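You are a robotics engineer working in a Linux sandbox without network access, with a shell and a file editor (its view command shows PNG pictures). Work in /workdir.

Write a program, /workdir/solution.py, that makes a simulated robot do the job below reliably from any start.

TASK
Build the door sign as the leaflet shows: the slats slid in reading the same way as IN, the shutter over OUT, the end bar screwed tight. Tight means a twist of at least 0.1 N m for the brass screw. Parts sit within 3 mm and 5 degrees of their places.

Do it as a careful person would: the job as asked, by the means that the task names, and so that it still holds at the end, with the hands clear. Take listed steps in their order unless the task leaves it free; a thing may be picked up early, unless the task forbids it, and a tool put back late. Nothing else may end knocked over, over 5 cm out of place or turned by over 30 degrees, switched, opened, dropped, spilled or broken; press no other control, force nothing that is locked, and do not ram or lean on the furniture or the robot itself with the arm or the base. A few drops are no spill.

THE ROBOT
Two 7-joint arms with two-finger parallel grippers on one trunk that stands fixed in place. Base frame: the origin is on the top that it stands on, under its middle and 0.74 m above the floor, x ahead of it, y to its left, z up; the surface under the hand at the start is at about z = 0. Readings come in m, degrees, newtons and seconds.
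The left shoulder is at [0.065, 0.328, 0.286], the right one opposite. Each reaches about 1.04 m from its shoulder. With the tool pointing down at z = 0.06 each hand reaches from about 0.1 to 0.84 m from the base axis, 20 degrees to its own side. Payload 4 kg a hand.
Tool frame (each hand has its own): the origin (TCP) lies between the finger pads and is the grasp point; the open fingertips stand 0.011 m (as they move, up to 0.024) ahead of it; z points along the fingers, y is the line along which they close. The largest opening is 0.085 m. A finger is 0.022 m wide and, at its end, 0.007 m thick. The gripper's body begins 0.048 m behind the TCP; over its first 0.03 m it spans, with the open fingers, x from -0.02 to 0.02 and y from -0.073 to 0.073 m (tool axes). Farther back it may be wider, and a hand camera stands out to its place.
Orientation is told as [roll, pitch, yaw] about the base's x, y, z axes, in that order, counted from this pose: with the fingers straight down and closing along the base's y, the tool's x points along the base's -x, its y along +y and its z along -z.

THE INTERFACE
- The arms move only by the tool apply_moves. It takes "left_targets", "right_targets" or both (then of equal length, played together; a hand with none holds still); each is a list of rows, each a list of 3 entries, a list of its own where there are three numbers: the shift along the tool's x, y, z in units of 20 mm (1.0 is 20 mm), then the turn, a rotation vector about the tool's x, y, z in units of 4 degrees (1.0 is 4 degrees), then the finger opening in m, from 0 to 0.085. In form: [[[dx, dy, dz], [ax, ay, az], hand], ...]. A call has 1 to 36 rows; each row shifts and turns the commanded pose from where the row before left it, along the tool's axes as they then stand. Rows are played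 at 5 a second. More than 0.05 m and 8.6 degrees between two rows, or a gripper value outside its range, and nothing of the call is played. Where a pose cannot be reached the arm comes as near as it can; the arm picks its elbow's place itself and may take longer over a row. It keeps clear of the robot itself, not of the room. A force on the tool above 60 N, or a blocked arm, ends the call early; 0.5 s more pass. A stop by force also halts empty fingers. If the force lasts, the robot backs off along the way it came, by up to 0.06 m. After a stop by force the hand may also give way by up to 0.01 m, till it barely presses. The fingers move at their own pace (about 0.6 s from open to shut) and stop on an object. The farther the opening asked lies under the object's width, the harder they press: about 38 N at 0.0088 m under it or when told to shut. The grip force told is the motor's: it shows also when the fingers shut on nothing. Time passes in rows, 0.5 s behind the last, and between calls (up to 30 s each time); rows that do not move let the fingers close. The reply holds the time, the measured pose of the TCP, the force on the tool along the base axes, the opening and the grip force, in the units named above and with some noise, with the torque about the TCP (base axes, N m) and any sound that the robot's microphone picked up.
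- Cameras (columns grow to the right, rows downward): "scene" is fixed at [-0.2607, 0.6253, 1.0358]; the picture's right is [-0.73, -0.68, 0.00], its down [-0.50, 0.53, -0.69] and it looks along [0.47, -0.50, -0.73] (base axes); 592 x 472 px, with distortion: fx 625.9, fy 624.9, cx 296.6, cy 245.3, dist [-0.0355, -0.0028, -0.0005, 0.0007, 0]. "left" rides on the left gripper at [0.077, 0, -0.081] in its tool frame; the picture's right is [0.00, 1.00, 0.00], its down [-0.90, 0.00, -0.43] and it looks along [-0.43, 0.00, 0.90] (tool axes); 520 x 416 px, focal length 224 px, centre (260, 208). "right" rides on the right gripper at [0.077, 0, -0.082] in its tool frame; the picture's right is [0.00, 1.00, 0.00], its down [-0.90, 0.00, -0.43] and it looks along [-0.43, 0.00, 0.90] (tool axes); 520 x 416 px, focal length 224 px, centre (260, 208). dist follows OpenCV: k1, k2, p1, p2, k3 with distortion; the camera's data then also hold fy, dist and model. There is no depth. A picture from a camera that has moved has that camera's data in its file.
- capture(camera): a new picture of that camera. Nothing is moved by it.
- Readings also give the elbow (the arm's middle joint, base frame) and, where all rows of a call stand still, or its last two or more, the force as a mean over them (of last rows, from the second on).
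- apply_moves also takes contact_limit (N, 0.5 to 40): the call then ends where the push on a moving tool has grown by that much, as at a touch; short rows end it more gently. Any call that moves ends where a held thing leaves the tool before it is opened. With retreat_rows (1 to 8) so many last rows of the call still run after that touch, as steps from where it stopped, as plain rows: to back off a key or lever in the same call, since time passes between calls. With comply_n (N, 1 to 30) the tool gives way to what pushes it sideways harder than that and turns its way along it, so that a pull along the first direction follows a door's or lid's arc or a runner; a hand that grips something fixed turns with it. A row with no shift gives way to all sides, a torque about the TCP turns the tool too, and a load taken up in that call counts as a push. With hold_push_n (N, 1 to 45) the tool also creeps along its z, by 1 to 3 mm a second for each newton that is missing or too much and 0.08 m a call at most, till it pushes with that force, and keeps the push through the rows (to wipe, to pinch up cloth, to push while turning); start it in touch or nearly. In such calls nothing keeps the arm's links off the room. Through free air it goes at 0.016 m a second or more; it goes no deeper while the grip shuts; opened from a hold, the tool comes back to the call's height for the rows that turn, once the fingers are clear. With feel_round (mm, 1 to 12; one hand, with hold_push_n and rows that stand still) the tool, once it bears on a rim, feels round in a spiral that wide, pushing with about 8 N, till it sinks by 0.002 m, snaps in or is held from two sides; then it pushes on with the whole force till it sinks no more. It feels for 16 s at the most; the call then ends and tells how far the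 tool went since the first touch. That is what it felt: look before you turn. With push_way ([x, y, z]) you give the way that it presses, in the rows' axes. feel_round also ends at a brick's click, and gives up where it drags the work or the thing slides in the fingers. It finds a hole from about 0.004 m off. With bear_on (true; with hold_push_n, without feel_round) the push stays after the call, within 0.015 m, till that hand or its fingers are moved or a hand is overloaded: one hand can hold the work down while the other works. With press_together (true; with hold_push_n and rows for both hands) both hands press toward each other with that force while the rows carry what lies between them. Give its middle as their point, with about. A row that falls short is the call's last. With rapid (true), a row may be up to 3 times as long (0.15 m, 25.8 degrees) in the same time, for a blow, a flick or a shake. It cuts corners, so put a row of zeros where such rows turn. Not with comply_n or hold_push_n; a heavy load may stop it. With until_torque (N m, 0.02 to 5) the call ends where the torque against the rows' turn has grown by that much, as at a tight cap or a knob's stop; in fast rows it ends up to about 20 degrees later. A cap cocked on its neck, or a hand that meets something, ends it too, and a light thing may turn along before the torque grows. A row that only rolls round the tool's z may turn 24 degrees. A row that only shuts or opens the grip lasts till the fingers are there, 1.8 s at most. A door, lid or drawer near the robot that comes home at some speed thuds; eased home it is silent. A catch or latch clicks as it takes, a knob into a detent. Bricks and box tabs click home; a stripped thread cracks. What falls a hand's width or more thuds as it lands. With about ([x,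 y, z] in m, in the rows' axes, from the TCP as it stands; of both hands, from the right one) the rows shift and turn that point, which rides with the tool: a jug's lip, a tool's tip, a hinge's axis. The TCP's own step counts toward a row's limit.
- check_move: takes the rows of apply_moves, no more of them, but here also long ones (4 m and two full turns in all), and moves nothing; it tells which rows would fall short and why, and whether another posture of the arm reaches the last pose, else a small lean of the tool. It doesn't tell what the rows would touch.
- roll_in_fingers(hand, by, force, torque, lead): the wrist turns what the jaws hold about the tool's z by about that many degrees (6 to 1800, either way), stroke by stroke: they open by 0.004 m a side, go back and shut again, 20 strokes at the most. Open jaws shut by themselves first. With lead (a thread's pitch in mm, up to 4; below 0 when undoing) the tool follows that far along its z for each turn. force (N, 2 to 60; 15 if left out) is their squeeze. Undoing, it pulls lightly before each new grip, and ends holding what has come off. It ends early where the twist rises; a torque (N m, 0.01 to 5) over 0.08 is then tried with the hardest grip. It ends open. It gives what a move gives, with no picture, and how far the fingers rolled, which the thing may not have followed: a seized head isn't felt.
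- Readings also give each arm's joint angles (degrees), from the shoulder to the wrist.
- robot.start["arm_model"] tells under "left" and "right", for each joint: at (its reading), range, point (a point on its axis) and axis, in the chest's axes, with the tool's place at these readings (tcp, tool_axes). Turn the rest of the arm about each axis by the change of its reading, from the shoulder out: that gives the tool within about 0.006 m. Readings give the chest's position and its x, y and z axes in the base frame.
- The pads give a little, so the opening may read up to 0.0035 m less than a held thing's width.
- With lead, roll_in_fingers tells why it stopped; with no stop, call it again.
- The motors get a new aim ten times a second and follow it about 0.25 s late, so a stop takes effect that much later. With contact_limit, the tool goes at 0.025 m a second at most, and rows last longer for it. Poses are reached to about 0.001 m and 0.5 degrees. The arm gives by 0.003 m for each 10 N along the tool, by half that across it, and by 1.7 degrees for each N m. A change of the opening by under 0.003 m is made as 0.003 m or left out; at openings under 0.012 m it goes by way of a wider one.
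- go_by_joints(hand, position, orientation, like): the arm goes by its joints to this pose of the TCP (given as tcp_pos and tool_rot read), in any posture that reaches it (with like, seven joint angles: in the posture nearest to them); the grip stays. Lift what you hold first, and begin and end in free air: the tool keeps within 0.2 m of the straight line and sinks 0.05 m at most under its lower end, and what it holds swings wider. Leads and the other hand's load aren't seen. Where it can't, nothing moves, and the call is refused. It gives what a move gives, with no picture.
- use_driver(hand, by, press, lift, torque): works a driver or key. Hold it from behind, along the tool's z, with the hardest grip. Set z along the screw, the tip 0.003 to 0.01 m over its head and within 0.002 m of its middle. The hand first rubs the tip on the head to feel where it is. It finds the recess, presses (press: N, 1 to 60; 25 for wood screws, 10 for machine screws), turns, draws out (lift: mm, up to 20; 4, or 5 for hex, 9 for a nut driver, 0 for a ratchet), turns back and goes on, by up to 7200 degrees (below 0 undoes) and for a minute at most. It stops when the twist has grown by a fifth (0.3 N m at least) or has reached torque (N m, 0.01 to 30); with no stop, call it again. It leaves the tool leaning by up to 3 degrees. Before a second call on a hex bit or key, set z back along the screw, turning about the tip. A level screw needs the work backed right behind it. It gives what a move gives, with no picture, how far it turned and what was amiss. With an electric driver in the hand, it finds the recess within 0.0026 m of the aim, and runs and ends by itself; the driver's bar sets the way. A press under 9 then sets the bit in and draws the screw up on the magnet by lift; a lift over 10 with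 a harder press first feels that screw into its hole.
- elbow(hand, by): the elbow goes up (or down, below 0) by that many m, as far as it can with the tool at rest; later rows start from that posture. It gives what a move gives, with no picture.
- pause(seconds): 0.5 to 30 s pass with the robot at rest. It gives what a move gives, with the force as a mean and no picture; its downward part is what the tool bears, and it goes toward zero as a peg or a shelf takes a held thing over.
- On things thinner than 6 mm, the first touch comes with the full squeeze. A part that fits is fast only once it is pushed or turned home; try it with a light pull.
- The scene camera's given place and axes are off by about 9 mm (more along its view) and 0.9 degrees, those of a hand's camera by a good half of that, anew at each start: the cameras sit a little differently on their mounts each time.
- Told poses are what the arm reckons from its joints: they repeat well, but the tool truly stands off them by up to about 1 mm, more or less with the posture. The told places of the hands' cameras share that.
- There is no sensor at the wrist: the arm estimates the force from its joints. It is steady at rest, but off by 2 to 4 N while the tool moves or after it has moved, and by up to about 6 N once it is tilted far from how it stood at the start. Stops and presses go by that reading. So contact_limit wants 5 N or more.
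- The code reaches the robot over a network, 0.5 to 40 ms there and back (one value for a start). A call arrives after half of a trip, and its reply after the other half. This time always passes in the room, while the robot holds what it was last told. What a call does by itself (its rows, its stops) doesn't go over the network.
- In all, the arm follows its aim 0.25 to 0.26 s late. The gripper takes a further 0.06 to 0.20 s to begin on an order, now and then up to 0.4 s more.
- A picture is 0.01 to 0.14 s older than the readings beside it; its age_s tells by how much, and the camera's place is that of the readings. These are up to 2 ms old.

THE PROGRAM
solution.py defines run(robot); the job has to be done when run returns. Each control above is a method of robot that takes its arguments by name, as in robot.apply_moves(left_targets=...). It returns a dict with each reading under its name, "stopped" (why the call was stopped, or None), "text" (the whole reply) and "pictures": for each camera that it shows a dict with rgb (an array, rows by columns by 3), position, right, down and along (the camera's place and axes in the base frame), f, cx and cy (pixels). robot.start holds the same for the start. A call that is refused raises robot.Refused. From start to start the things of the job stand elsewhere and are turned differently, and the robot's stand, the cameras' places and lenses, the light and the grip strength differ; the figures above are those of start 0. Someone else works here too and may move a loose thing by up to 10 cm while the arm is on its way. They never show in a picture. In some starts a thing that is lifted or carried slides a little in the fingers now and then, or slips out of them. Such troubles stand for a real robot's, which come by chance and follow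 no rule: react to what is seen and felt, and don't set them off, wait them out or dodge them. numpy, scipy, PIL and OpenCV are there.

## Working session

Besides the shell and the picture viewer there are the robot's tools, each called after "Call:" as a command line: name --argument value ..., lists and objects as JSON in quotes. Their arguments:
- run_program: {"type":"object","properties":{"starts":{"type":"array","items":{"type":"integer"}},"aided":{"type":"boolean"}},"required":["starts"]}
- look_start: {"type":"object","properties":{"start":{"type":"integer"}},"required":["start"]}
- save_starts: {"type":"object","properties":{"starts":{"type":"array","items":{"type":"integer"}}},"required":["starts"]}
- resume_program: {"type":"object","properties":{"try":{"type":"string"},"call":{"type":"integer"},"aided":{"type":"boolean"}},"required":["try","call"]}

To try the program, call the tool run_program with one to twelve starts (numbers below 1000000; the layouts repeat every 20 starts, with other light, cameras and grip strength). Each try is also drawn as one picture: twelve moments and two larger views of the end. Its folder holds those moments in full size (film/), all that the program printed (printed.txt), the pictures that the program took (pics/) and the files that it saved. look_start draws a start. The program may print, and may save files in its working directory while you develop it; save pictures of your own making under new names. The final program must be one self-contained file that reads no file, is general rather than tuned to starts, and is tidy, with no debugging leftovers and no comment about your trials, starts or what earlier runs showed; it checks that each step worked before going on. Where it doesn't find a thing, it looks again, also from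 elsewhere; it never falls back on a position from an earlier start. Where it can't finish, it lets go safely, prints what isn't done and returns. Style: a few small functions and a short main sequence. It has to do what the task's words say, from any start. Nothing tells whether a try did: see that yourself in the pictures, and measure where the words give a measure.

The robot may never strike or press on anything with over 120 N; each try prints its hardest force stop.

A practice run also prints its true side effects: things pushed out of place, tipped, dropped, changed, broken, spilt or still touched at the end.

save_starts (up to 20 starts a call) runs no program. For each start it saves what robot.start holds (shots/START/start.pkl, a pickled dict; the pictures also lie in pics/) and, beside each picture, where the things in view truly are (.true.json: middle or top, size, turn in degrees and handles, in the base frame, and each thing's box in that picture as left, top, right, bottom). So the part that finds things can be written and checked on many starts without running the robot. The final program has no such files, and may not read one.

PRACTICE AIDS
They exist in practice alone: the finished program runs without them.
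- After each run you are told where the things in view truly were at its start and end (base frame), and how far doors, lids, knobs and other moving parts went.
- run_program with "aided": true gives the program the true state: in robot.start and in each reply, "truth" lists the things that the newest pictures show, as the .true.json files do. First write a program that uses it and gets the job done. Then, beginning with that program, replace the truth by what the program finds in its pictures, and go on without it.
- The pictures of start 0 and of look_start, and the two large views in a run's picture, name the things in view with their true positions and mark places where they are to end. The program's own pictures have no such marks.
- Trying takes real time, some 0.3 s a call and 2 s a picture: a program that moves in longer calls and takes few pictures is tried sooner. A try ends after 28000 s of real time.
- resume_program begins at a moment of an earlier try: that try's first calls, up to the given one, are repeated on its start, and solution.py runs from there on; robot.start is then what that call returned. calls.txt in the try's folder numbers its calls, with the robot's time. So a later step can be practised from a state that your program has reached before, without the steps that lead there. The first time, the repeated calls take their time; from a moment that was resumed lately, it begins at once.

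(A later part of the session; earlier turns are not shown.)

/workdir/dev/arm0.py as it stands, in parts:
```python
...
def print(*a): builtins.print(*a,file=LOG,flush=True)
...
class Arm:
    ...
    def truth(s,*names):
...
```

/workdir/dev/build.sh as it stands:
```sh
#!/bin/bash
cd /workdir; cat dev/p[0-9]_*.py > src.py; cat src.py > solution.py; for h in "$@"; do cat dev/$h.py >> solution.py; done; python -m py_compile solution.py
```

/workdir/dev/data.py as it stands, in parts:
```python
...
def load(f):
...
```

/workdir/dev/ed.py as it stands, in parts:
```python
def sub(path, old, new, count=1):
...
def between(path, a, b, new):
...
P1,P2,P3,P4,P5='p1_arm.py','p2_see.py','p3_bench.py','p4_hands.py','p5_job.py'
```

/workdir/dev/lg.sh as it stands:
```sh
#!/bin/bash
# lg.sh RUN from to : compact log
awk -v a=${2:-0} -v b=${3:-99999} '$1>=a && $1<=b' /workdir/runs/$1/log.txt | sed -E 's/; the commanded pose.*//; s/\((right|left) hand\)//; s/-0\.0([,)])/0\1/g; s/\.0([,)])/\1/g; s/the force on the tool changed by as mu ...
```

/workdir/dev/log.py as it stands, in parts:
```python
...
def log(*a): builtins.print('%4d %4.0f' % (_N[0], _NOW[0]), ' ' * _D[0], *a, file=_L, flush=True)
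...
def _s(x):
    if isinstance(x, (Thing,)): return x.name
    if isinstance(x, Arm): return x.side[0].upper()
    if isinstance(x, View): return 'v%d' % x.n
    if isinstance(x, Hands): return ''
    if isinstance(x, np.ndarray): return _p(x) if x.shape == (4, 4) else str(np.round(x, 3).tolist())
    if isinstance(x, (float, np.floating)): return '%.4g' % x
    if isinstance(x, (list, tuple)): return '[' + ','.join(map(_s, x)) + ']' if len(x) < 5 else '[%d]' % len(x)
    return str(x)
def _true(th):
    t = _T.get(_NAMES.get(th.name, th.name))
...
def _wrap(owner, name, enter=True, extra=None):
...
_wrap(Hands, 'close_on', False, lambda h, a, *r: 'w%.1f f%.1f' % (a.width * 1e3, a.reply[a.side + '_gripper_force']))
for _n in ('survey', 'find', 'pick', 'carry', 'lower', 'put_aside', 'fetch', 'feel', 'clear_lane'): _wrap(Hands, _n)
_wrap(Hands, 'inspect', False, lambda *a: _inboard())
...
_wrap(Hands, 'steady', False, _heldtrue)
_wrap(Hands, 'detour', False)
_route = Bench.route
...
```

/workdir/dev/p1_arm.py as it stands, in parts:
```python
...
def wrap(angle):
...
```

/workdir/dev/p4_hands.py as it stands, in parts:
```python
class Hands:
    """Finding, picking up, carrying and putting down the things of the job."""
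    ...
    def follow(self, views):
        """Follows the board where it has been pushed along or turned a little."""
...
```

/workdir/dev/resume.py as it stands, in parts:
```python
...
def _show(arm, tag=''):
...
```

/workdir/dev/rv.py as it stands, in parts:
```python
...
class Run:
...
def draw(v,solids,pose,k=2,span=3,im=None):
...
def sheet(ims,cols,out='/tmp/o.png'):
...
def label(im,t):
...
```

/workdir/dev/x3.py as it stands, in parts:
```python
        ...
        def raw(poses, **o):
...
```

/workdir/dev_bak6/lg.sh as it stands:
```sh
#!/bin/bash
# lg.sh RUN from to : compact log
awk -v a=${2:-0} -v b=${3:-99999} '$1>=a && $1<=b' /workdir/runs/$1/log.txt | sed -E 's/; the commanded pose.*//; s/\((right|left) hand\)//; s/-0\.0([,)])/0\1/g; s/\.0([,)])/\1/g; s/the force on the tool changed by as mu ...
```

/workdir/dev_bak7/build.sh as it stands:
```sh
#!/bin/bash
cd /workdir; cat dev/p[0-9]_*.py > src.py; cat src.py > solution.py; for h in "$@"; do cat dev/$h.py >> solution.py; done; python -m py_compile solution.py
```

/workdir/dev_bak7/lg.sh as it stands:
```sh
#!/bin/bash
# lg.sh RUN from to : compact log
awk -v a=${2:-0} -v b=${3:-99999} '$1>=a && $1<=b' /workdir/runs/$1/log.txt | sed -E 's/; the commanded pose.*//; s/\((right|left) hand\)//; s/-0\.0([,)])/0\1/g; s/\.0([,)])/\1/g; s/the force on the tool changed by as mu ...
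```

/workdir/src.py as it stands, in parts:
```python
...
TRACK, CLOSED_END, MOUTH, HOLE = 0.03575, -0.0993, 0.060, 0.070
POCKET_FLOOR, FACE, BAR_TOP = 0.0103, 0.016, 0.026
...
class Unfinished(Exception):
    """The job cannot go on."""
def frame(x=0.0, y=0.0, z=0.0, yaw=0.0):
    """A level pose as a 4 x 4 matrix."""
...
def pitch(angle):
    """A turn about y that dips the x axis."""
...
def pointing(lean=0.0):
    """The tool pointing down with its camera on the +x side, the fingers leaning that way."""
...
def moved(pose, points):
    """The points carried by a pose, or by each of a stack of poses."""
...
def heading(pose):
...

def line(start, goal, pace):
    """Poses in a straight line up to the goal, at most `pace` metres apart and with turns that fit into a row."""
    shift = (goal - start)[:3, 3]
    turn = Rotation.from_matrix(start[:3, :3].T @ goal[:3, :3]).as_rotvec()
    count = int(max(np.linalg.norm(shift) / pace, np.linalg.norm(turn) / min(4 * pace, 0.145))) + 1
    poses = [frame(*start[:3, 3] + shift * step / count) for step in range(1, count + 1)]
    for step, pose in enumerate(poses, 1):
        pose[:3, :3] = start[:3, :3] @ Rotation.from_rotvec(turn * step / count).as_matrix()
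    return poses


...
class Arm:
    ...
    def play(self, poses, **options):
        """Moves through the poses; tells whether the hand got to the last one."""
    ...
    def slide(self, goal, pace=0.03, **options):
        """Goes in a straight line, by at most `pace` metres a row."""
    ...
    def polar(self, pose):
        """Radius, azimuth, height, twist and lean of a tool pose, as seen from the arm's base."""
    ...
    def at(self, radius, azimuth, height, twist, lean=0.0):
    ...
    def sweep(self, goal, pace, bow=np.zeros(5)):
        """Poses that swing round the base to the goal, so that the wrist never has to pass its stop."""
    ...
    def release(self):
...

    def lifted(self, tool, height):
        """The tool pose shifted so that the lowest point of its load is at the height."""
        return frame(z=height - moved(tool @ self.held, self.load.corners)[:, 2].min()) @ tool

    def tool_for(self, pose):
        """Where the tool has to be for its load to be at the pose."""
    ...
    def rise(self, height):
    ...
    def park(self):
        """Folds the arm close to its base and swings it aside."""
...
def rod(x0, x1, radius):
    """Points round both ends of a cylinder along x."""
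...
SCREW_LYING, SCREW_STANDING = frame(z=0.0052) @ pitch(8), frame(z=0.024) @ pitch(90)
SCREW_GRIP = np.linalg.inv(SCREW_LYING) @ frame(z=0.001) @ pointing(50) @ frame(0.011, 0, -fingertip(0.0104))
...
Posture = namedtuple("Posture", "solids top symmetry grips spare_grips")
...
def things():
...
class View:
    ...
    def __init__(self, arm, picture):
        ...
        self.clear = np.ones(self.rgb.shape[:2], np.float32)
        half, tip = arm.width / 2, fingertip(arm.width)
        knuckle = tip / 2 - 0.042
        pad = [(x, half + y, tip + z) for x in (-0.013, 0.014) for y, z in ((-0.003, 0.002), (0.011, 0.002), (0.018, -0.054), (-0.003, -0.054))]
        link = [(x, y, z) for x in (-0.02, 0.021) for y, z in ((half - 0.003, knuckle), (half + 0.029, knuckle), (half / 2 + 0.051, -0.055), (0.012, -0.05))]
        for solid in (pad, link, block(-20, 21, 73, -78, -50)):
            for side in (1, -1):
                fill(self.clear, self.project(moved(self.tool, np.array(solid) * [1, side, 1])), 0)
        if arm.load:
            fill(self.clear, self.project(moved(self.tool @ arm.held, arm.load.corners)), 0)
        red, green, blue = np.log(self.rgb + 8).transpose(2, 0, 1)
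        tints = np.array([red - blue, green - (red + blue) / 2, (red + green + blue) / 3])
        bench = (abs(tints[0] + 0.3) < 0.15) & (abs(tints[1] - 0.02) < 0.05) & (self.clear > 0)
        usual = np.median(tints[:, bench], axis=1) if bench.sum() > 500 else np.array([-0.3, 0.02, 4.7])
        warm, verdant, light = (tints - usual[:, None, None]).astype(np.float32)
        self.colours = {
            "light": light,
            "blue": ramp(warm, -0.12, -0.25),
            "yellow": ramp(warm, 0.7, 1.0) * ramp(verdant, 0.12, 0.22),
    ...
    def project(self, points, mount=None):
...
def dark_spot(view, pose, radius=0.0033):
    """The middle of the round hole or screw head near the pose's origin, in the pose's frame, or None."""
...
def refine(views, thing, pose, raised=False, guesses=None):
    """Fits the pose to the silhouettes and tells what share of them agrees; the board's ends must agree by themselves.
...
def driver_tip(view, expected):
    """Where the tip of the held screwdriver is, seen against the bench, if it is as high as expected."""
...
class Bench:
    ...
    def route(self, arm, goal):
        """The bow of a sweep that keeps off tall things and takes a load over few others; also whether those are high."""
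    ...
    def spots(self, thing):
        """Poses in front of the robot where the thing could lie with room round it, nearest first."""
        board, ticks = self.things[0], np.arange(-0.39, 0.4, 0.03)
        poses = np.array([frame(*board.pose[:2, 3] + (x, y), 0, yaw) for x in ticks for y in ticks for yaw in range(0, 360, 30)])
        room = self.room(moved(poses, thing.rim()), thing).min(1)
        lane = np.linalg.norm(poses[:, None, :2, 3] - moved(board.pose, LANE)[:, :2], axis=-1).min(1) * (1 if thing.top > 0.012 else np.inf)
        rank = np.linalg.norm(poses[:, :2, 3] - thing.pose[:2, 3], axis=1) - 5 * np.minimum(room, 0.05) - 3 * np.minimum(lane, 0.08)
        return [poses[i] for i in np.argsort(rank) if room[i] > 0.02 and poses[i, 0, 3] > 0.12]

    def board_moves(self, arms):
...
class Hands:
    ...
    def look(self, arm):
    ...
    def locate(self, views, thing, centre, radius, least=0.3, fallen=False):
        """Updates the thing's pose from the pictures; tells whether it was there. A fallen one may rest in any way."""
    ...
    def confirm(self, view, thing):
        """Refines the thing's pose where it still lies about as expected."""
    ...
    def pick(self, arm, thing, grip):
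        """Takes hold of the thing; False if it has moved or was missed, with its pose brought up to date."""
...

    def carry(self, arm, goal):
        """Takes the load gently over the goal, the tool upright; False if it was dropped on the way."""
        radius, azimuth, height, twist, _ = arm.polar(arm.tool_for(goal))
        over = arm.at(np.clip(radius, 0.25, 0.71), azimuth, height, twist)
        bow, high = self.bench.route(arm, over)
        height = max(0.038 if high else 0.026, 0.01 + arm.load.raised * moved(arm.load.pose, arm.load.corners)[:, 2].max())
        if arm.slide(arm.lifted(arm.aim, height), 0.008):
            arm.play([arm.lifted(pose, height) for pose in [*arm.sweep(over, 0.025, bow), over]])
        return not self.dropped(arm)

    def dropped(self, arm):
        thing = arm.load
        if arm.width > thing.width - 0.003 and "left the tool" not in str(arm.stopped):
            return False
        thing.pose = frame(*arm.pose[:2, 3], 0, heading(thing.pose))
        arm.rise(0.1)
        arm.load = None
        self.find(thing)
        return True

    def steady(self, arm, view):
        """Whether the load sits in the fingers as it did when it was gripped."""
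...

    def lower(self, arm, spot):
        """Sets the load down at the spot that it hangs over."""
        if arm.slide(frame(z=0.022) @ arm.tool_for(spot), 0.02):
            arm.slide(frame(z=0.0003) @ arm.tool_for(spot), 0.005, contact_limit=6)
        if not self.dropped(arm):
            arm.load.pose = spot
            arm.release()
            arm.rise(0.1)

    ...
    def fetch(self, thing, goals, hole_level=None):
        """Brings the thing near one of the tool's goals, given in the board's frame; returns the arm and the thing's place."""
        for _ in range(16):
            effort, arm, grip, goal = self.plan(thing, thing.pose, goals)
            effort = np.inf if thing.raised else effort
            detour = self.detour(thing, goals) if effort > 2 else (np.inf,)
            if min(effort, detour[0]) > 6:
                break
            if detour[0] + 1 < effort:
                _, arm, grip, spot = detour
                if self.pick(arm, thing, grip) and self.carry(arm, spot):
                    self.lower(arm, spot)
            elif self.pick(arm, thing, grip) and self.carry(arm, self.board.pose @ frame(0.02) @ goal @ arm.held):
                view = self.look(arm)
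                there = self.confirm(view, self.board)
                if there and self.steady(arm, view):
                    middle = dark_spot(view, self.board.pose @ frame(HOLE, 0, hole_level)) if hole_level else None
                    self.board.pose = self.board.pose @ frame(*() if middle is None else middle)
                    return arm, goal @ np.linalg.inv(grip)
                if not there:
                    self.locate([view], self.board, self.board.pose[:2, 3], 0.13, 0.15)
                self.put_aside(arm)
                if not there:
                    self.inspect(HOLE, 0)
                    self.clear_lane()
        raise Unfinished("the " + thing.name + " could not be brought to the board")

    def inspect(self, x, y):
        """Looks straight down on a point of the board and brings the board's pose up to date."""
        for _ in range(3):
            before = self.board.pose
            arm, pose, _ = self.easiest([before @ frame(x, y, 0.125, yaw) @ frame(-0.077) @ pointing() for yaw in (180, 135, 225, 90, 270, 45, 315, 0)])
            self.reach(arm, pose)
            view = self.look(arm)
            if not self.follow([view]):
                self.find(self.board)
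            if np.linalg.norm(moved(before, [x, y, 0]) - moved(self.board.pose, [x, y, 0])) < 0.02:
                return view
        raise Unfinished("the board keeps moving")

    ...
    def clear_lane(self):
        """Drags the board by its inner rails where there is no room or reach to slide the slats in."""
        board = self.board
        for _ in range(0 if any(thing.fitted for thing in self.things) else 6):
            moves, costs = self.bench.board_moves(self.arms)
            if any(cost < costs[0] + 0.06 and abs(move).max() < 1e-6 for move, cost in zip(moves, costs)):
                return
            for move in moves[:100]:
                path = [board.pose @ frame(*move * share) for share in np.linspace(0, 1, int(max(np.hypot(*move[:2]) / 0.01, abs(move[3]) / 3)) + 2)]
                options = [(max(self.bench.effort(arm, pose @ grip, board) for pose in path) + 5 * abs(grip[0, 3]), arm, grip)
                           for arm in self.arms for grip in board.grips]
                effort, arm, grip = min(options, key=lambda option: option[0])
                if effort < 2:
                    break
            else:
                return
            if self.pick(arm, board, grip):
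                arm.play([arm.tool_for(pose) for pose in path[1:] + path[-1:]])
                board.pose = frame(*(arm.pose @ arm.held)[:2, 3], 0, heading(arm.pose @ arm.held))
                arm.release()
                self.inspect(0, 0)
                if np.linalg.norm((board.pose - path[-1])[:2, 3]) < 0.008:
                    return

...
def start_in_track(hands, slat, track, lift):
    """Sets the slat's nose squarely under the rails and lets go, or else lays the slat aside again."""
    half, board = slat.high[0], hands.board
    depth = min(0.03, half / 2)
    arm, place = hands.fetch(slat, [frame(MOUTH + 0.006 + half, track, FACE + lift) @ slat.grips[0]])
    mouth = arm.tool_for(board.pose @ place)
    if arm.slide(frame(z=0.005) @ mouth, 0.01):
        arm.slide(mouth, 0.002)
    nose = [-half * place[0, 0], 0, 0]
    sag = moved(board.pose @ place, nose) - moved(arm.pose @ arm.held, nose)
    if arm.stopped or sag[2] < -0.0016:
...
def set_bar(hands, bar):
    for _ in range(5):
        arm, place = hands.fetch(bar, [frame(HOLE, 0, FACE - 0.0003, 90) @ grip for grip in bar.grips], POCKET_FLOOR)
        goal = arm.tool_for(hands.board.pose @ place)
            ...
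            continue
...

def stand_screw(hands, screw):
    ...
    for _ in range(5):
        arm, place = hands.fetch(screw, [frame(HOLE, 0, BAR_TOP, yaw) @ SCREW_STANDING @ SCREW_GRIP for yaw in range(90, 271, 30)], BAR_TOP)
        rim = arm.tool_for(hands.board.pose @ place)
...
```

```bash
cd /workdir
cd dev; cat ed.py; python3 - <<'E'
from ed import *
between(P2,'# Likewise for the screwdriver','\n# One way for a thing','''# Likewise for the screwdriver, whose own frame is in its tip.
DRIVER_LYING = frame(0.1025, 0, 0.0055) @ pitch(3.3)
DRIVER_GRIP = frame(-0.17) @ pointing(58) @ frame(z=-0.014)
''')
between(P2,'    handle = np.vstack([rod(-102','    signs = [','''    handle = np.vstack([rod(-204, -203, 7), rod(-196, -157, 16), rod(-128, -127, 13)])
    driver = [moved(DRIVER_LYING, solid) for solid in (handle, rod(-127, -106, 13), rod(-106, -2, 2.7))]
    across = [frame(x, 0, 0.0145, yaw) @ pointing(lean) @ frame(z=-0.013) for x in (-0.045, -0.06) for yaw in (0, 180) for lean in (0, 20, -20)]
    driver = Posture(driver, 0.017, 360, [DRIVER_LYING @ DRIVER_GRIP], across)
''')
E
cd ..; dev/build.sh log; grep -n "DRIVER" src.py; cat > /tmp/t5.py <<'E'
import sys; sys.path.insert(0,'dev')
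from rv import *
R=Run('046_start19'); ims=[]; D=things()[6]
for n in (366,368,379,382,385):
    v=R[n]; v.arm.load=None; t=v.truth['cross screwdriver']; P=frame(*t['centre'][:2],0,t['yaw'])
    p,s=refine([v],D,P); e=np.linalg.inv(P)@p; print(n,round(s,2),e[:3,3]*1e3,heading(e))
    ims.append(label(draw(v,D.solids,p,2)[:700,320:720],n))
sheet(ims[:4],4)
E
python3 /tmp/t5.py
```

```text
def sub(path, old, new, count=1):
    path='/workdir/dev/'+path; s=open(path).read(); assert old in s, (path, old[:60]); open(path,'w').write(s.replace(old,new,count))
def between(path, a, b, new):
    path='/workdir/dev/'+path; s=open(path).read(); i=s.index(a); j=s.index(b,i) if b else len(s); open(path,'w').write(s[:i]+new+s[j:])
P1,P2,P3,P4,P5='p1_arm.py','p2_see.py','p3_bench.py','p4_hands.py','p5_job.py'
259:DRIVER_LYING = frame(0.1025, 0, 0.0055) @ pitch(3.3)
260:DRIVER_GRIP = frame(-0.17) @ pointing(58) @ frame(z=-0.014)
318:    driver = [moved(DRIVER_LYING, solid) for solid in (handle, rod(-127, -106, 13), rod(-106, -2, 2.7))]
320:    driver = Posture(driver, 0.017, 360, [DRIVER_LYING @ DRIVER_GRIP], across)
366 0.8 [-1.4 -0.3  0. ] 0.16316276452714282
368 0.62 [-2.  -0.2  0. ] 0.3961841272601451
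379 0.85 [0.7 0.3 0. ] -0.635253757683309
382 0.75 [-0.6  0.8  0. ] -0.6373012117465273
385 0.63 [0.2 0.6 0. ] -0.2288772032393676
```

View /tmp/o.png

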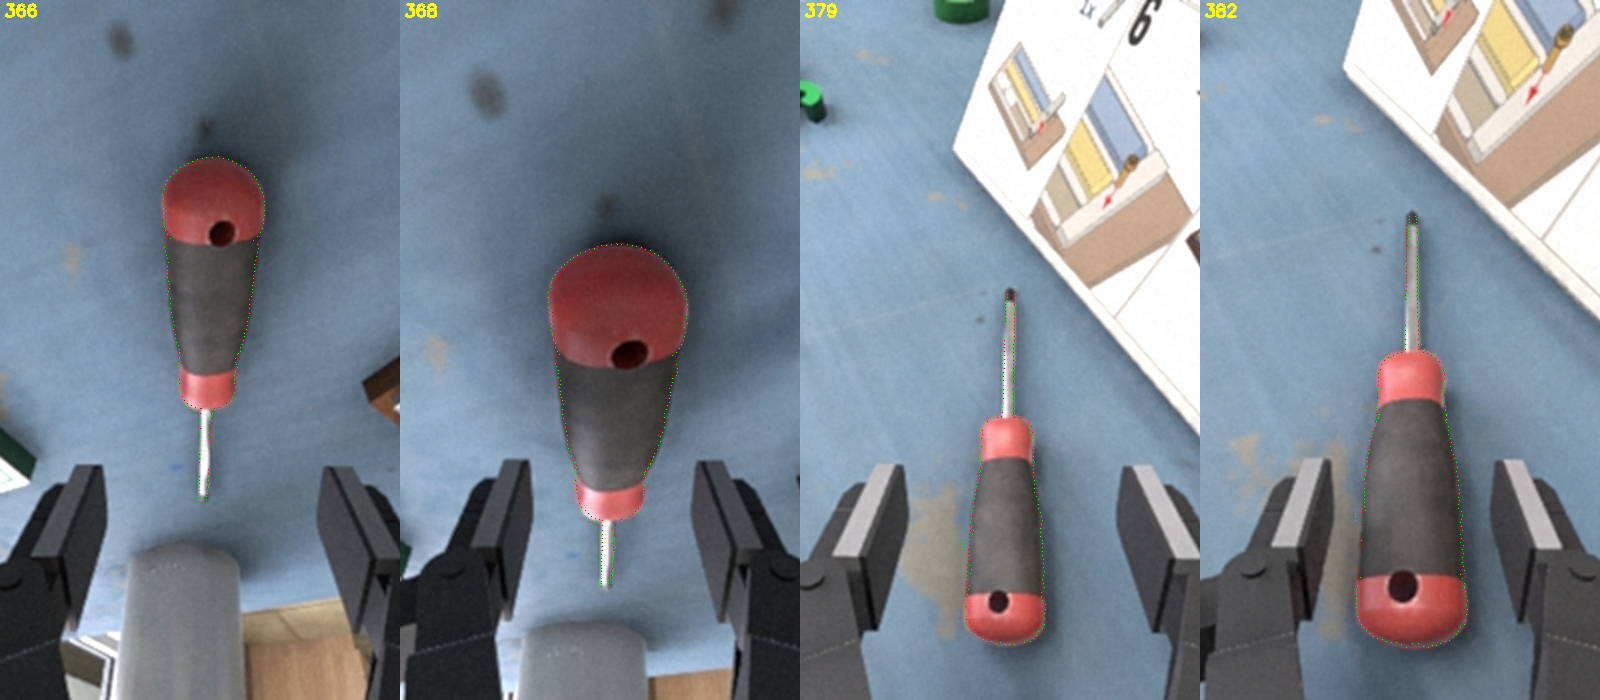

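```bash
cd /workdir/dev; python3 - <<'E'
from ed import *
sub(P1,'''    def lifted(self, tool, height):
        """The tool pose shifted so that the lowest point of its load is at the height."""
        return frame(z=height - moved(tool @ self.held, self.load.corners)[:, 2].min()) @ tool
''','''    def lowest(self, tool):
        """How high the lowest point of the load is with the tool at this pose."""
        return moved(tool @ self.held, self.load.corners)[:, 2].min()

    def lifted(self, tool, height):
        return frame(z=height - self.lowest(tool)) @ tool
''')
between(P4,'    def carry(self, arm, goal):','    def dropped(','''    def carry(self, arm, goal):
        """Takes the load gently to where the tool is over its goal; False if it was dropped or did not get there."""
        radius, *rest = arm.polar(goal)
        over, thing = arm.at(np.clip(radius, 0.25, 0.71), *rest), arm.load
        bow, high = self.bench.route(arm, over)
        height = max(0.038 if high else 0.026, arm.lowest(arm.aim), 0.01 + thing.raised * moved(thing.pose, thing.corners)[:, 2].max())
        if arm.slide(arm.lifted(arm.aim, height), 0.008):
            arm.play([arm.lifted(pose, height) for pose in [*arm.sweep(over, 0.025, bow), over]])
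        return not self.dropped(arm) and np.linalg.norm((arm.pose - over)[:2]) < 0.1 and np.linalg.norm((arm.pose - over)[:2, 3]) < 0.03

''')
between(P4,'    def lower(self, arm, spot):','    def inspect(','''    def lay(self, arm, spot):
        """Carries the load to a spot on the bench and sets it down."""
        goal = arm.tool_for(spot)
        if self.carry(arm, goal):
            if arm.slide(frame(z=0.022) @ goal, 0.02):
                arm.slide(frame(z=0.0003) @ goal, 0.005, contact_limit=6)
            if not self.dropped(arm):
                arm.load.pose = spot
                arm.release()
                arm.rise(arm.aim[2, 3] + 0.07)

    def put_aside(self, arm):
        """Lays down what the hand still holds on the nearest free spot."""
        thing = arm.load
        if thing:
            thing.pose = level(arm.pose @ arm.held)
            self.lay(arm, min(self.bench.spots(thing)[:300], key=lambda spot: max(self.bench.effort(arm, arm.tool_for(spot), thing), 0.5)))
        if arm.load:
            raise Unfinished("the " + thing.name + " cannot be laid down")

    def plan(self, thing, pose, ends):
        """The least awkward way to take the thing from the pose to one of the ends (effort, arm, goal): effort, arm, grip, goal."""
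        takes = {arm: [(self.bench.effort(arm, pose @ grip, thing), arm.polar(pose @ grip)[3], grip) for grip in thing.grips] for arm in self.arms}
        options = [(take + effort + abs(twist - arm.polar(self.board.pose @ goal)[3]) / 1000 + 0.2 * arm.parked, arm, grip, goal)
                   for effort, arm, goal in ends for take, twist, grip in takes[arm]]
        return min(options, key=lambda option: option[0])

    def shift(self, thing, spots, onward=lambda spot: 0.0):
        """The least awkward way to lay the thing on one of the spots and to go on from there: effort, arm, grip, spot."""
        takes = [(self.bench.effort(arm, thing.pose @ grip, thing) + 0.2 * arm.parked + 5 * abs(grip[0, 3]), arm, grip)
                 for arm in self.arms for grip in thing.spare_grips]
        best = (np.inf, None, None, None)
        for spot in spots:
            rest = onward(spot)
            for take, arm, grip in takes:
                if take + rest < best[0] - 0.3:
                    effort = take + rest + self.bench.effort(arm, spot @ grip, thing)
                    best = (effort, arm, grip, spot) if effort < best[0] - 0.3 else best
            if best[0] < 0.7 + min(take[0] for take in takes):
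                break
        return best

    def fetch(self, thing, ways, hole_level=None):
        """Brings the thing near the start of one of the tool's ways, given in the board's frame; returns the arm and that start."""
        for _ in range(16):
            ends = [(max(self.bench.effort(arm, self.board.pose @ pose, thing) for pose in way), arm, way[0]) for arm in self.arms for way in ways]
            ends = sorted(ends, key=lambda end: end[0] + 0.2 * end[1].parked)[:8]
            effort, arm, grip, goal = self.plan(thing, thing.pose, ends)
            effort = np.inf if thing.raised else effort
            detour = self.shift(thing, self.bench.spots(thing)[:800], lambda spot: self.plan(thing, spot, ends)[0]) if effort > 2 else (np.inf,)
            if min(effort, detour[0]) > 6:
                break
            if detour[0] + 1 < effort:
                _, arm, grip, spot = detour
                if self.pick(arm, thing, grip):
                    self.lay(arm, spot)
            elif self.pick(arm, thing, grip) and self.carry(arm, self.hover(goal, thing)):
                view = self.look(arm)
                if not self.confirm(view, self.board):
                    self.locate([view], self.board, self.board.pose[:2, 3], 0.13, 0.15)
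                    self.put_aside(arm)
                    self.inspect(HOLE, 0)
                    self.clear_lane()
                elif self.steady(arm, view):
                    middle = dark_spot(view, self.board.pose @ frame(HOLE, 0, hole_level)) if hole_level else None
                    self.board.pose = self.board.pose @ frame(*() if middle is None else middle)
                    return arm, goal @ np.linalg.inv(grip)
            self.put_aside(arm)
        raise Unfinished("the " + thing.name + " could not be brought to the board")

    def hover(self, goal, thing):
        """A tool pose short of the goal from which the camera sees the board past the load."""
        pose = self.board.pose @ frame(0.02) @ goal
        return level(pose) @ frame(-0.012) @ pointing() if thing.name == "screw" else pose

''')
sub(P1,'''def line(start, goal, pace):''','''def level(pose):
    """The level pose on the bench under a pose."""
    return frame(*pose[:2, 3], 0, heading(pose))


def line(start, goal, pace):''')
sub(P4,'board.pose = frame(*(arm.pose @ arm.held)[:2, 3], 0, heading(arm.pose @ arm.held))','board.pose = level(arm.pose @ arm.held)')
sub(P4,'''                if arm.load:
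                    self.put_aside(arm)
                arm.park()''','''                self.put_aside(arm)
                arm.park()''')
sub(P3,'''- 3 * np.minimum(lane, 0.08)
''','''- 3 * np.minimum(lane, 0.08)
        rank -= 0.02 * poses[:, :2, 0] @ thing.pose[:2, 0]
''')
sub(P5,'[frame(MOUTH + 0.006 + half, track, FACE + lift) @ slat.grips[0]])','[[frame(MOUTH + 0.006 + half, track, FACE + lift) @ slat.grips[0]]])')
sub(P5,'[frame(HOLE, 0, FACE - 0.0003, 90) @ grip for grip in bar.grips]','[[frame(HOLE, 0, FACE - 0.0003, 90) @ grip] for grip in bar.grips]')
sub(P5,'[frame(HOLE, 0, BAR_TOP, yaw) @ SCREW_STANDING @ SCREW_GRIP for yaw','[[frame(HOLE, 0, BAR_TOP, yaw) @ SCREW_STANDING @ SCREW_GRIP] for yaw')
E
grep -n "level" p*.py
```

```text
p1_arm.py:25:    """A level pose as a 4 x 4 matrix."""
p1_arm.py:58:def level(pose):
p1_arm.py:59:    """The level pose on the bench under a pose."""
p2_see.py:173:def search(views, thing, centre, radius, level=0.0, taken=()):
p2_see.py:179:    bench, *layers = [chart(views, colour, frame(*centre, level + thing.top), ticks, ticks) for colour, _ in [("bench", 0)] + parts]
p2_see.py:182:    around = np.minimum(1 - layers[0], 1 if level else bench)
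p2_see.py:199:        found.append((best[row, column], frame(*(centre + ticks[[column + size, row + size]]), level, yaws[row, column])))
p4_hands.py:33:    def plausible(self, thing, pose, level):
p4_hands.py:38:        return self.bench.headroom(rim).min() > 0 and (not level or (pose[2, 3] > 0.003 and self.bench.room(rim, thing).min() < 0.005))
p4_hands.py:44:        for posture, level in product(thing.postures, (0.0, FACE)) if fallen else [(thing.posture, 0.0)]:
p4_hands.py:46:            taken = [moved(other.pose, other.solids[1] if level and other is self.board else other.box(0.004))
p4_hands.py:47:                     for other in others if not (level and thing.text)]
p4_hands.py:48:            for score, rough in search(views, thing, centre, radius, level, taken)[:3]:
p4_hands.py:51:                        pose, share = fit(views, thing, turned, level > 0)
p4_hands.py:52:                        fits.append((score * share * self.plausible(thing, pose, level), pose, posture))
p4_hands.py:208:            thing.pose = level(arm.pose @ arm.held)
p4_hands.py:235:    def fetch(self, thing, ways, hole_level=None):
p4_hands.py:257:                    middle = dark_spot(view, self.board.pose @ frame(HOLE, 0, hole_level)) if hole_level else None
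p4_hands.py:266:        return level(pose) @ frame(-0.012) @ pointing() if thing.name == "screw" else pose
p4_hands.py:317:                board.pose = level(arm.pose @ arm.held)
```

```bash
cd /workdir/dev; sed -i 's/def level(pose)/def footprint(pose)/' p1_arm.py; sed -i 's/= level(arm/= footprint(arm/; s/return level(pose)/return footprint(pose)/' p4_hands.py; python3 - <<'E'
from ed import *
between(P4,'            ends = [(max(self.bench.effort','            effort, arm, grip, goal = self.plan','''            ends = [(max(self.bench.effort(arm, self.board.pose @ pose, thing) for pose in way), arm, way[0]) for arm in self.arms for way in ways]
            ends = [end for end in ends if end[0] < 0.5 + min(other[0] for other in ends if other[1] is end[1])] or ends
''')
sub('log.py',"'carry', 'lower', 'put_aside',","'carry', 'lay',")
sub('log.py',"_wrap(Hands, 'detour', False)","_wrap(Hands, 'shift', False)\n_pa = Hands.put_aside\ndef _pa2(h, arm):\n    if arm.load: log('put_aside', arm.load.name)\n    return _pa(h, arm)\nHands.put_aside = _pa2")
sub('log.py',"    return str(x)\n","    return '' if callable(x) else str(x)\n")
E
cat > x1.py <<'E'


def upright(x, y, z, yaw):
    return frame(x, y, z, yaw) @ pitch(90)

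def _tru(hands):
    B = _T['door sign board']; S = _T['brass screw']; D = _T['cross screwdriver']
    return 'board %s %s screw %.0f z%.0f drv foot %.0f tilt %s' % (B['centre'][:2], B['yaw'], wrap(S['yaw'] - B['yaw']), S['centre'][2] * 1e3, D['foot_top_z'][0] * 1e3, D['tilt'])

def trial(hands):
    driver, board = hands.things[6], hands.board
    ways = [[upright(0.14, 0.02, 0, yaw) @ DRIVER_GRIP] + [upright(HOLE, 0, 0.03, yaw + turn) @ DRIVER_GRIP for turn in range(-50, 51, 20)] for yaw in range(0, 360, 15)]
    arm, place = hands.fetch(driver, ways)
    yaw = heading(place @ driver.grips[0])
    touch = arm.tool_for(board.pose @ place)
    arm.slide(frame(z=0.012) @ touch, 0.01)
    arm.slide(frame(z=-0.012) @ touch, 0.002, contact_limit=8); _show(arm, 'touch')
    bottom = arm.pose[2, 3]
    arm.slide(frame(z=0.01) @ arm.aim, 0.005)
    view = hands.look(arm)
    own = arm.pose @ arm.held @ DRIVER_LYING
    tip = driver_tip(view, np.append(own[:2, 3], arm.pose[2, 3] - bottom))
    log('tip', _s((tip - own[:3, 3]) * 1e3), _tru(hands))
    own[:3, :3] = Rotation.align_vectors([tip - moved(own, [-0.17, 0, 0])], [own[:3, 0]])[0].as_matrix() @ own[:3, :3]
    own[:3, 3] = tip
    grip = np.linalg.inv(own) @ arm.pose
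    arm.held = np.linalg.inv(DRIVER_LYING @ grip)
    hands.follow([view])
    at = lambda z, turn: board.pose @ upright(HOLE, 0, z, yaw + turn) @ grip
    arm.slide(arm.lifted(arm.aim, 0.04), 0.01)
    arm.slide(at(0.038, 0), 0.01); hands.follow([hands.look(arm)])
    arm.play([at(0.038, t) for t in range(5, 51, 5)]); hands.follow([hands.look(arm)])
    def state(tag):
        hands.look(arm)
        own = np.linalg.inv(board.pose) @ arm.pose @ np.linalg.inv(grip)
        log(tag, _s((own[:3, 3] - [HOLE, 0, 0]) * 1e3), 'F', arm.reply['left_ft_force'], 'M', arm.reply['left_moment'], 'w%.1f' % (arm.width * 1e3), _tru(hands), arm.stopped or '')
    arm.slide(at(0.033, 50), 0.002); state('over')
    arm.slide(at(0.024, 50), 0.001, contact_limit=8); state('touch')
    for t in range(50, -31, -8):
        arm.play([at(0.026, t + 4), at(0.026, t)] if t < 50 else [at(0.026, t)]); state('turn %d' % t)
        if abs(wrap(_T['door sign board']['yaw'] - heading(board.pose))) > 8: break
    arm.slide(frame(z=0.012) @ arm.aim, 0.004); state('up')
E
./build.sh log resume x1
```

```text
(no output)
```

Call:
resume_program --try "042_start19" --call 364 --aided true

```text
start 19: the program ran to its end; ended at 796 s after 83 calls; force stops 0; side effects: door driver is still touched; picture: runs/047_start19/film.png
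truly, at the start (base frame, m): door sign board middle [0.234, 0.022, 0.012], turned -92.0 degrees; name slat middle [0.456, 0.109, 0.006], turned -88.0 degrees; hours slat middle [0.35, 0.034, 0.006], turned -88.0 degrees; shutter middle [0.446, -0.14, 0.011], turned 61.0 degrees; end bar middle [0.198, -0.135, 0.008], turned -94.0 degrees; brass screw middle [0.501, -0.05, 0.004], turned -46.0 degrees; screw holder middle [0.418, -0.235, 0.009], turned -90.0 degrees; letter c middle [0.441, 0.301, 0.008], turned -104.0 degrees; leaflet middle [0.632, -0.03, 0.133], turned -90.0 degrees; mug middle [0.65, -0.41, 0.048], turned 130.0 degrees; cross screwdriver middle [0.244, 0.227, 0.015], turned 155.0 degrees; letter e middle [0.433, 0.38, 0.008], turned -84.0 degrees; letter i middle [0.441, 0.46, 0.008], turned -110.0 degrees; insulating tape middle [0.66, 0.41, 0.01], turned 90.0 degrees
truly, at the end (base frame, m): door sign board middle [0.209, 0.027, 0.012], turned -63.0 degrees; name slat middle [0.232, 0.061, 0.022], turned -63.0 degrees; hours slat middle [0.2, 0.045, 0.022], turned -63.0 degrees; shutter middle [0.15, 0.064, 0.027], turned 117.0 degrees; end bar middle [0.24, -0.036, 0.018], turned -63.0 degrees; brass screw middle [0.24, -0.036, 0.017], turned -140.0 degrees; cross screwdriver middle [0.232, -0.043, 0.144], turned -118.0 degrees; screw holder middle [0.418, -0.235, 0.009], turned -90.0 degrees; leaflet middle [0.632, -0.03, 0.133], turned -90.0 degrees; letter c middle [0.441, 0.301, 0.008], turned -104.0 degrees
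```

```bash
cd /workdir; W=260 dev/lg.sh 047_start19 364 460; python3 dev/rv.py 047_start19 1 $(python3 -c "
import pickle;V=pickle.load(open('runs/047_start19/views.pkl','rb'));n=[v['n'] for v in V];print(*n[6:11],n[-2])")
```

```text
364 0 fetch screwdriver [24]
364 0 shift screwdriver [800] -> [0.996,L,(-49.4,0,26.7,180.0 p-20),(417.3,-63.4,0,60)] 
364 0 pick L screwdriver (-49.4,0,26.7,180.0 p-20)
366 706 locate [v366] screwdriver [0.244, 0.227] 0.13 OK (245.6,226.8,0,155.2) true(1.6,0.5,15,-0.2) tilt0
366 706 confirm v366 screwdriver OK s0.79 (245.6,226.8,0,155.2) true(1.5,0.4,15,-0.2) tilt0
368 707 confirm v368 screwdriver OK s0.62 (245.8,226.5,0,155.4) true(1.9,0.2,15,-0.4) tilt0
371 710 confirm v371 screwdriver OK s0.60 (246.3,226.2,0,155.8) true(2.4,0.2,15,0.2) tilt0
371 710 close_on L screwdriver (-49.4,0,26.7,180.0 p-20) OK w33.1 f21.1
371 710 pick OK 
371 710 lay L (417.3,-63.4,0,60)
371 710 carry L (393.4,-104.8,26.7,-120.0 p-20)
374 717 settled [0.098, 0.665, -1.336]
374 717 carry OK 
378 722 pick L screwdriver (-78.6,0,23.4,0.0 p55)
380 728 locate [v380] screwdriver [0.417, -0.063] 0.13 OK (417.9,-60.7,0,59.5) true(0.6,0.2,15,0.5) tilt0
380 728 confirm v380 screwdriver OK s0.80 (417.9,-60.7,0,59.5) true(0.7,0.2,15,0.5) tilt0
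382 730 confirm v382 screwdriver OK s0.72 (417.6,-60.4,0,59.5) true(0.6,-0.2,15,0.5) tilt0
384 733 settled [-0.503, 1.091, -1.976]
386 735 confirm v386 screwdriver OK s0.67 (417.5,-58.9,0,59) true(-0.7,-1,15,0) tilt1
386 735 close_on L screwdriver (-78.6,0,23.4,0.0 p55) OK w33.5 f20.9
386 735 pick OK 
386 735 carry L (305.9,-102.3,181.9,27.7 p-32)
388 737 ! l wanted (305.9,-102.3,206.6,27.7 p-32) at (375.8,-128.6,53.8,59.5 p55) w0.0 stopped in row 1 : the held thing left the tool
389 738 ! l wanted (375.8,-128.6,100,59.5 p55) at (377.1,-128.3,86.2,59.4 p54) w0.0 stopped in row 3 : the held thing left the tool
389 738 find screwdriver
400 752 follow [v394,v397,v400] NO s0.55 (207.3,26.6,0,-62.3) true(0.5,1.7,12,-0.7) tilt0
400 752 locate [v394,v397,v400] screwdriver [0.376, -0.129] 0.25 0.22 True OK (417,-58.7,0,61.9) true(-0.2,-2.3,15,-1.9) tilt22
400 752 carry NO 
400 752 pick L screwdriver (-78.6,0,23.4,0.0 p55)
402 757 locate [v402] screwdriver [0.417, -0.059] 0.13 OK (418.3,-59.5,0,61.4) true(-0.1,-0.8,15,-1.4) tilt22
402 757 confirm v402 screwdriver OK s0.84 (418.3,-59.6,0,61.4) true(0,-0.8,15,-1.4) tilt22
404 758 confirm v404 screwdriver OK s0.72 (417.1,-60.2,0,61.4) true(1.1,-1.5,15,-1.4) tilt22
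407 762 confirm v407 screwdriver OK s0.67 (417.8,-58.3,0,61) true(-0.9,-1.8,15,-1) tilt22
407 762 close_on L screwdriver (-78.6,0,23.4,0.0 p55) OK w33.5 f20.9
407 762 pick OK 
407 762 carry L (305.9,-102.3,181.9,27.7 p-32)
409 767 carry OK 
410 767 confirm v410 board OK s0.57 (201.6,27.9,0,-63.1) true(4.1,6.2,12,0.1) tilt0
410 767 steady L v410 OK [[-0.25, 0.16], [-0.75, 0.26], [1, 0.89], [0.25, 0.23], [3.25, 0.3]] true(0.1,-2,15.5,-83.8 p62) tilt 86
410 767 fetch -> [L,(140,8.6,102,90.0 p-87)] 
412 771 touch l [-0.1, -0.4, 10.8] tip 159.7 w33.5
412 771 touch (289.3,-85,182.8,27.2 p-32) tip 159.65 err [0, 0, 0.0] F [-1.9, 0.1, 0.4] M [-0.04, -0.37, 0.16] w33.5 20.3 q7 -57.2 stopped in row 10 : the force on the tool changed
414 772 tip [9.927, 26.375, 1.156] board [0.209, 0.027] -63.0 screw -77 z17 drv foot 10 tilt 86
414 772 follow [v414] OK s0.80 (205.6,28.8,0,-62.7) true(3.2,2.2,12,-0.3) tilt0
417 776 follow [v417] OK s0.74 (206.7,28.8,0,-62.6) true(2.6,1.2,12,-0.4) tilt0
419 780 follow [v419] OK s0.97 (205.2,26.8,0,-62.4) true(1.6,3.5,12,-0.6) tilt0
421 782 over [-0.325, -0.256, 33.336] F [-1.9, 1.9, -0.2] M [-0.21, -0.4, 0.22] w33.5 board [0.209, 0.027] -63.0 screw -77 z17 drv foot 35 tilt 91 
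423 784 touch [-1.021, 0.297, 23.933] F [-0.7, -0.5, -1.4] M [-0.11, -0.35, 0.09] w33.5 board [0.209, 0.027] -63.0 screw -77 z17 drv foot 26 tilt 91 
425 785 turn 50 [-0.662, 0.391, 26.136] F [-1.5, -0.6, -1.7] M [-0.15, -0.35, 0.03] w33.5 board [0.209, 0.027] -63.0 screw -77 z17 drv foot 28 tilt 91 
427 786 turn 42 [-0.686, 0.939, 26.011] F [-1.1, 0.8, -0.7] M [-0.27, -0.26, -0.02] w33.5 board [0.209, 0.027] -63.0 screw -77 z17 drv foot 28 tilt 90 
429 787 turn 34 [-0.255, 1.221, 26.114] F [-1.1, -0.2, -0.6] M [-0.11, -0.25, 0.06] w33.5 board [0.209, 0.027] -63.0 screw -77 z17 drv foot 28 tilt 90 
431 788 turn 26 [-2.338, 0.696, 26.667] F [-1.2, 1, -2.6] M [-0.4, -0.07, 0.13] w33.5 board [0.209, 0.027] -63.0 screw -77 z17 drv foot 28 tilt 90 
433 789 turn 18 [-0.505, 1.238, 26.218] F [-1.9, 0.3, -0.4] M [-0.21, -0.38, 0.31] w33.5 board [0.209, 0.027] -63.0 screw -77 z17 drv foot 28 tilt 90 
435 790 turn 10 [-1.782, -0.704, 25.713] F [-1.2, -0.4, -0.8] M [-0.04, -0.31, -0.09] w33.5 board [0.209, 0.027] -63.0 screw -77 z17 drv foot 27 tilt 91 
437 791 turn 2 [-1.107, 0.871, 26.489] F [-1.2, -0.6, -1.1] M [0.05, -0.3, 0.0] w33.5 board [0.209, 0.027] -63.0 screw -77 z17 drv foot 28 tilt 90 
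439 792 turn -6 [-0.529, 1.011, 26.577] F [-2.3, -1, -1.3] M [0.02, -0.47, 0.07] w33.5 board [0.209, 0.027] -63.0 screw -77 z17 drv foot 28 tilt 90 
441 792 turn -14 [-2.147, 1.521, 25.796] F [-1.4, -0.5, -0.7] M [-0.04, -0.28, -0.04] w33.5 board [0.209, 0.027] -63.0 screw -77 z17 drv foot 28 tilt 90 
443 793 turn -22 [-2.041, 0.445, 26.053] F [-2.2, -0.5, -0.9] M [0.05, -0.38, 0.01] w33.5 board [0.209, 0.027] -63.0 screw -77 z17 drv foot 28 tilt 91 
445 794 turn -30 [-1.589, -0.164, 25.839] F [-2.3, -0.8, -0.9] M [0.01, -0.41, -0.05] w33.5 board [0.209, 0.027] -63.0 screw -77 z17 drv foot 28 tilt 91 
447 796 up [-1.841, -0.122, 38.323] F [-0.9, -0.9, -3.3] M [-0.02, -0.09, -0.15] w33.5 board [0.209, 0.027] -63.0 screw -77 z17 drv foot 40 tilt 90 
447 796 END na(-19.9,35.9,22,0) ho(-20.1,0.2,22,0) sh(-59.8,-35.8,27,180) en(70.2,-1,18,90) sc(70.2,-1,17,-77) sc(72.8,-11.3,144,-55)
```

View /tmp/o.png

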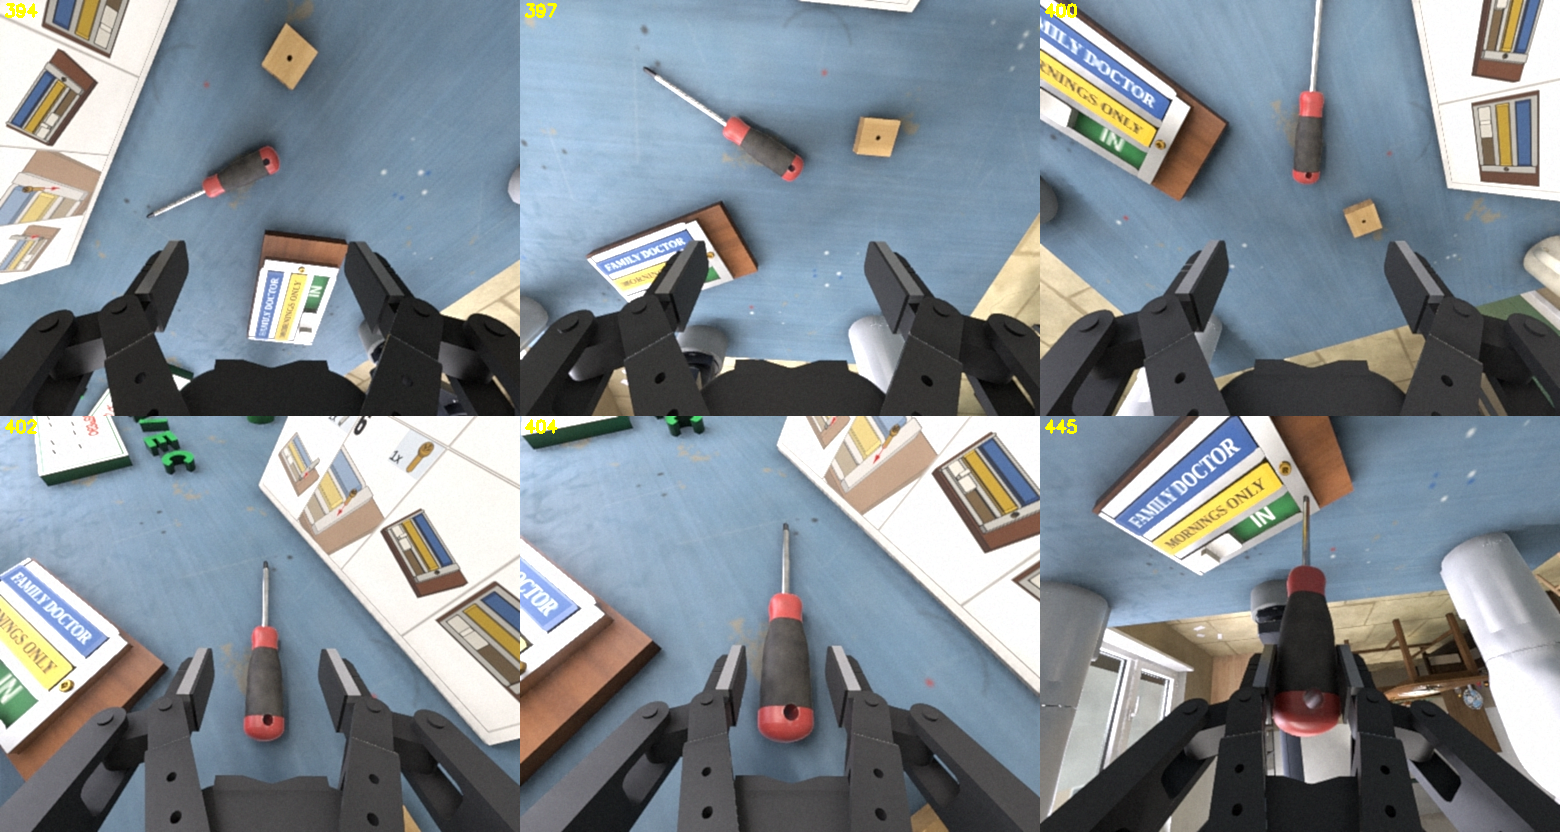

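```bash
cd /workdir; cat > /tmp/t2.py <<'E'
import sys; sys.path.insert(0,'dev')
from rv import *
R=Run('047_start19'); ims=[]
for n in (407,410,414,417,419,421):
    v=R[n]; held=R[410].d['held']; E=(v.tool@held@DRIVER_LYING)[:3,3]
    u=v.project(E).round().astype(int); print(u)
    im=cv2.resize(v.raw[max(u[1]-40,0):u[1]+50,u[0]-50:u[0]+50,::-1],None,fx=5,fy=5,interpolation=cv2.INTER_LANCZOS4)
    cv2.circle(im,(252,202),2,(0,0,255),-1)
    ims.append(label(im,n))
sheet(ims,3)
E
python3 /tmp/t2.py
```

```text
[266  79]
[266  79]
[266  79]
[266  79]
[266  79]
[266  79]
```

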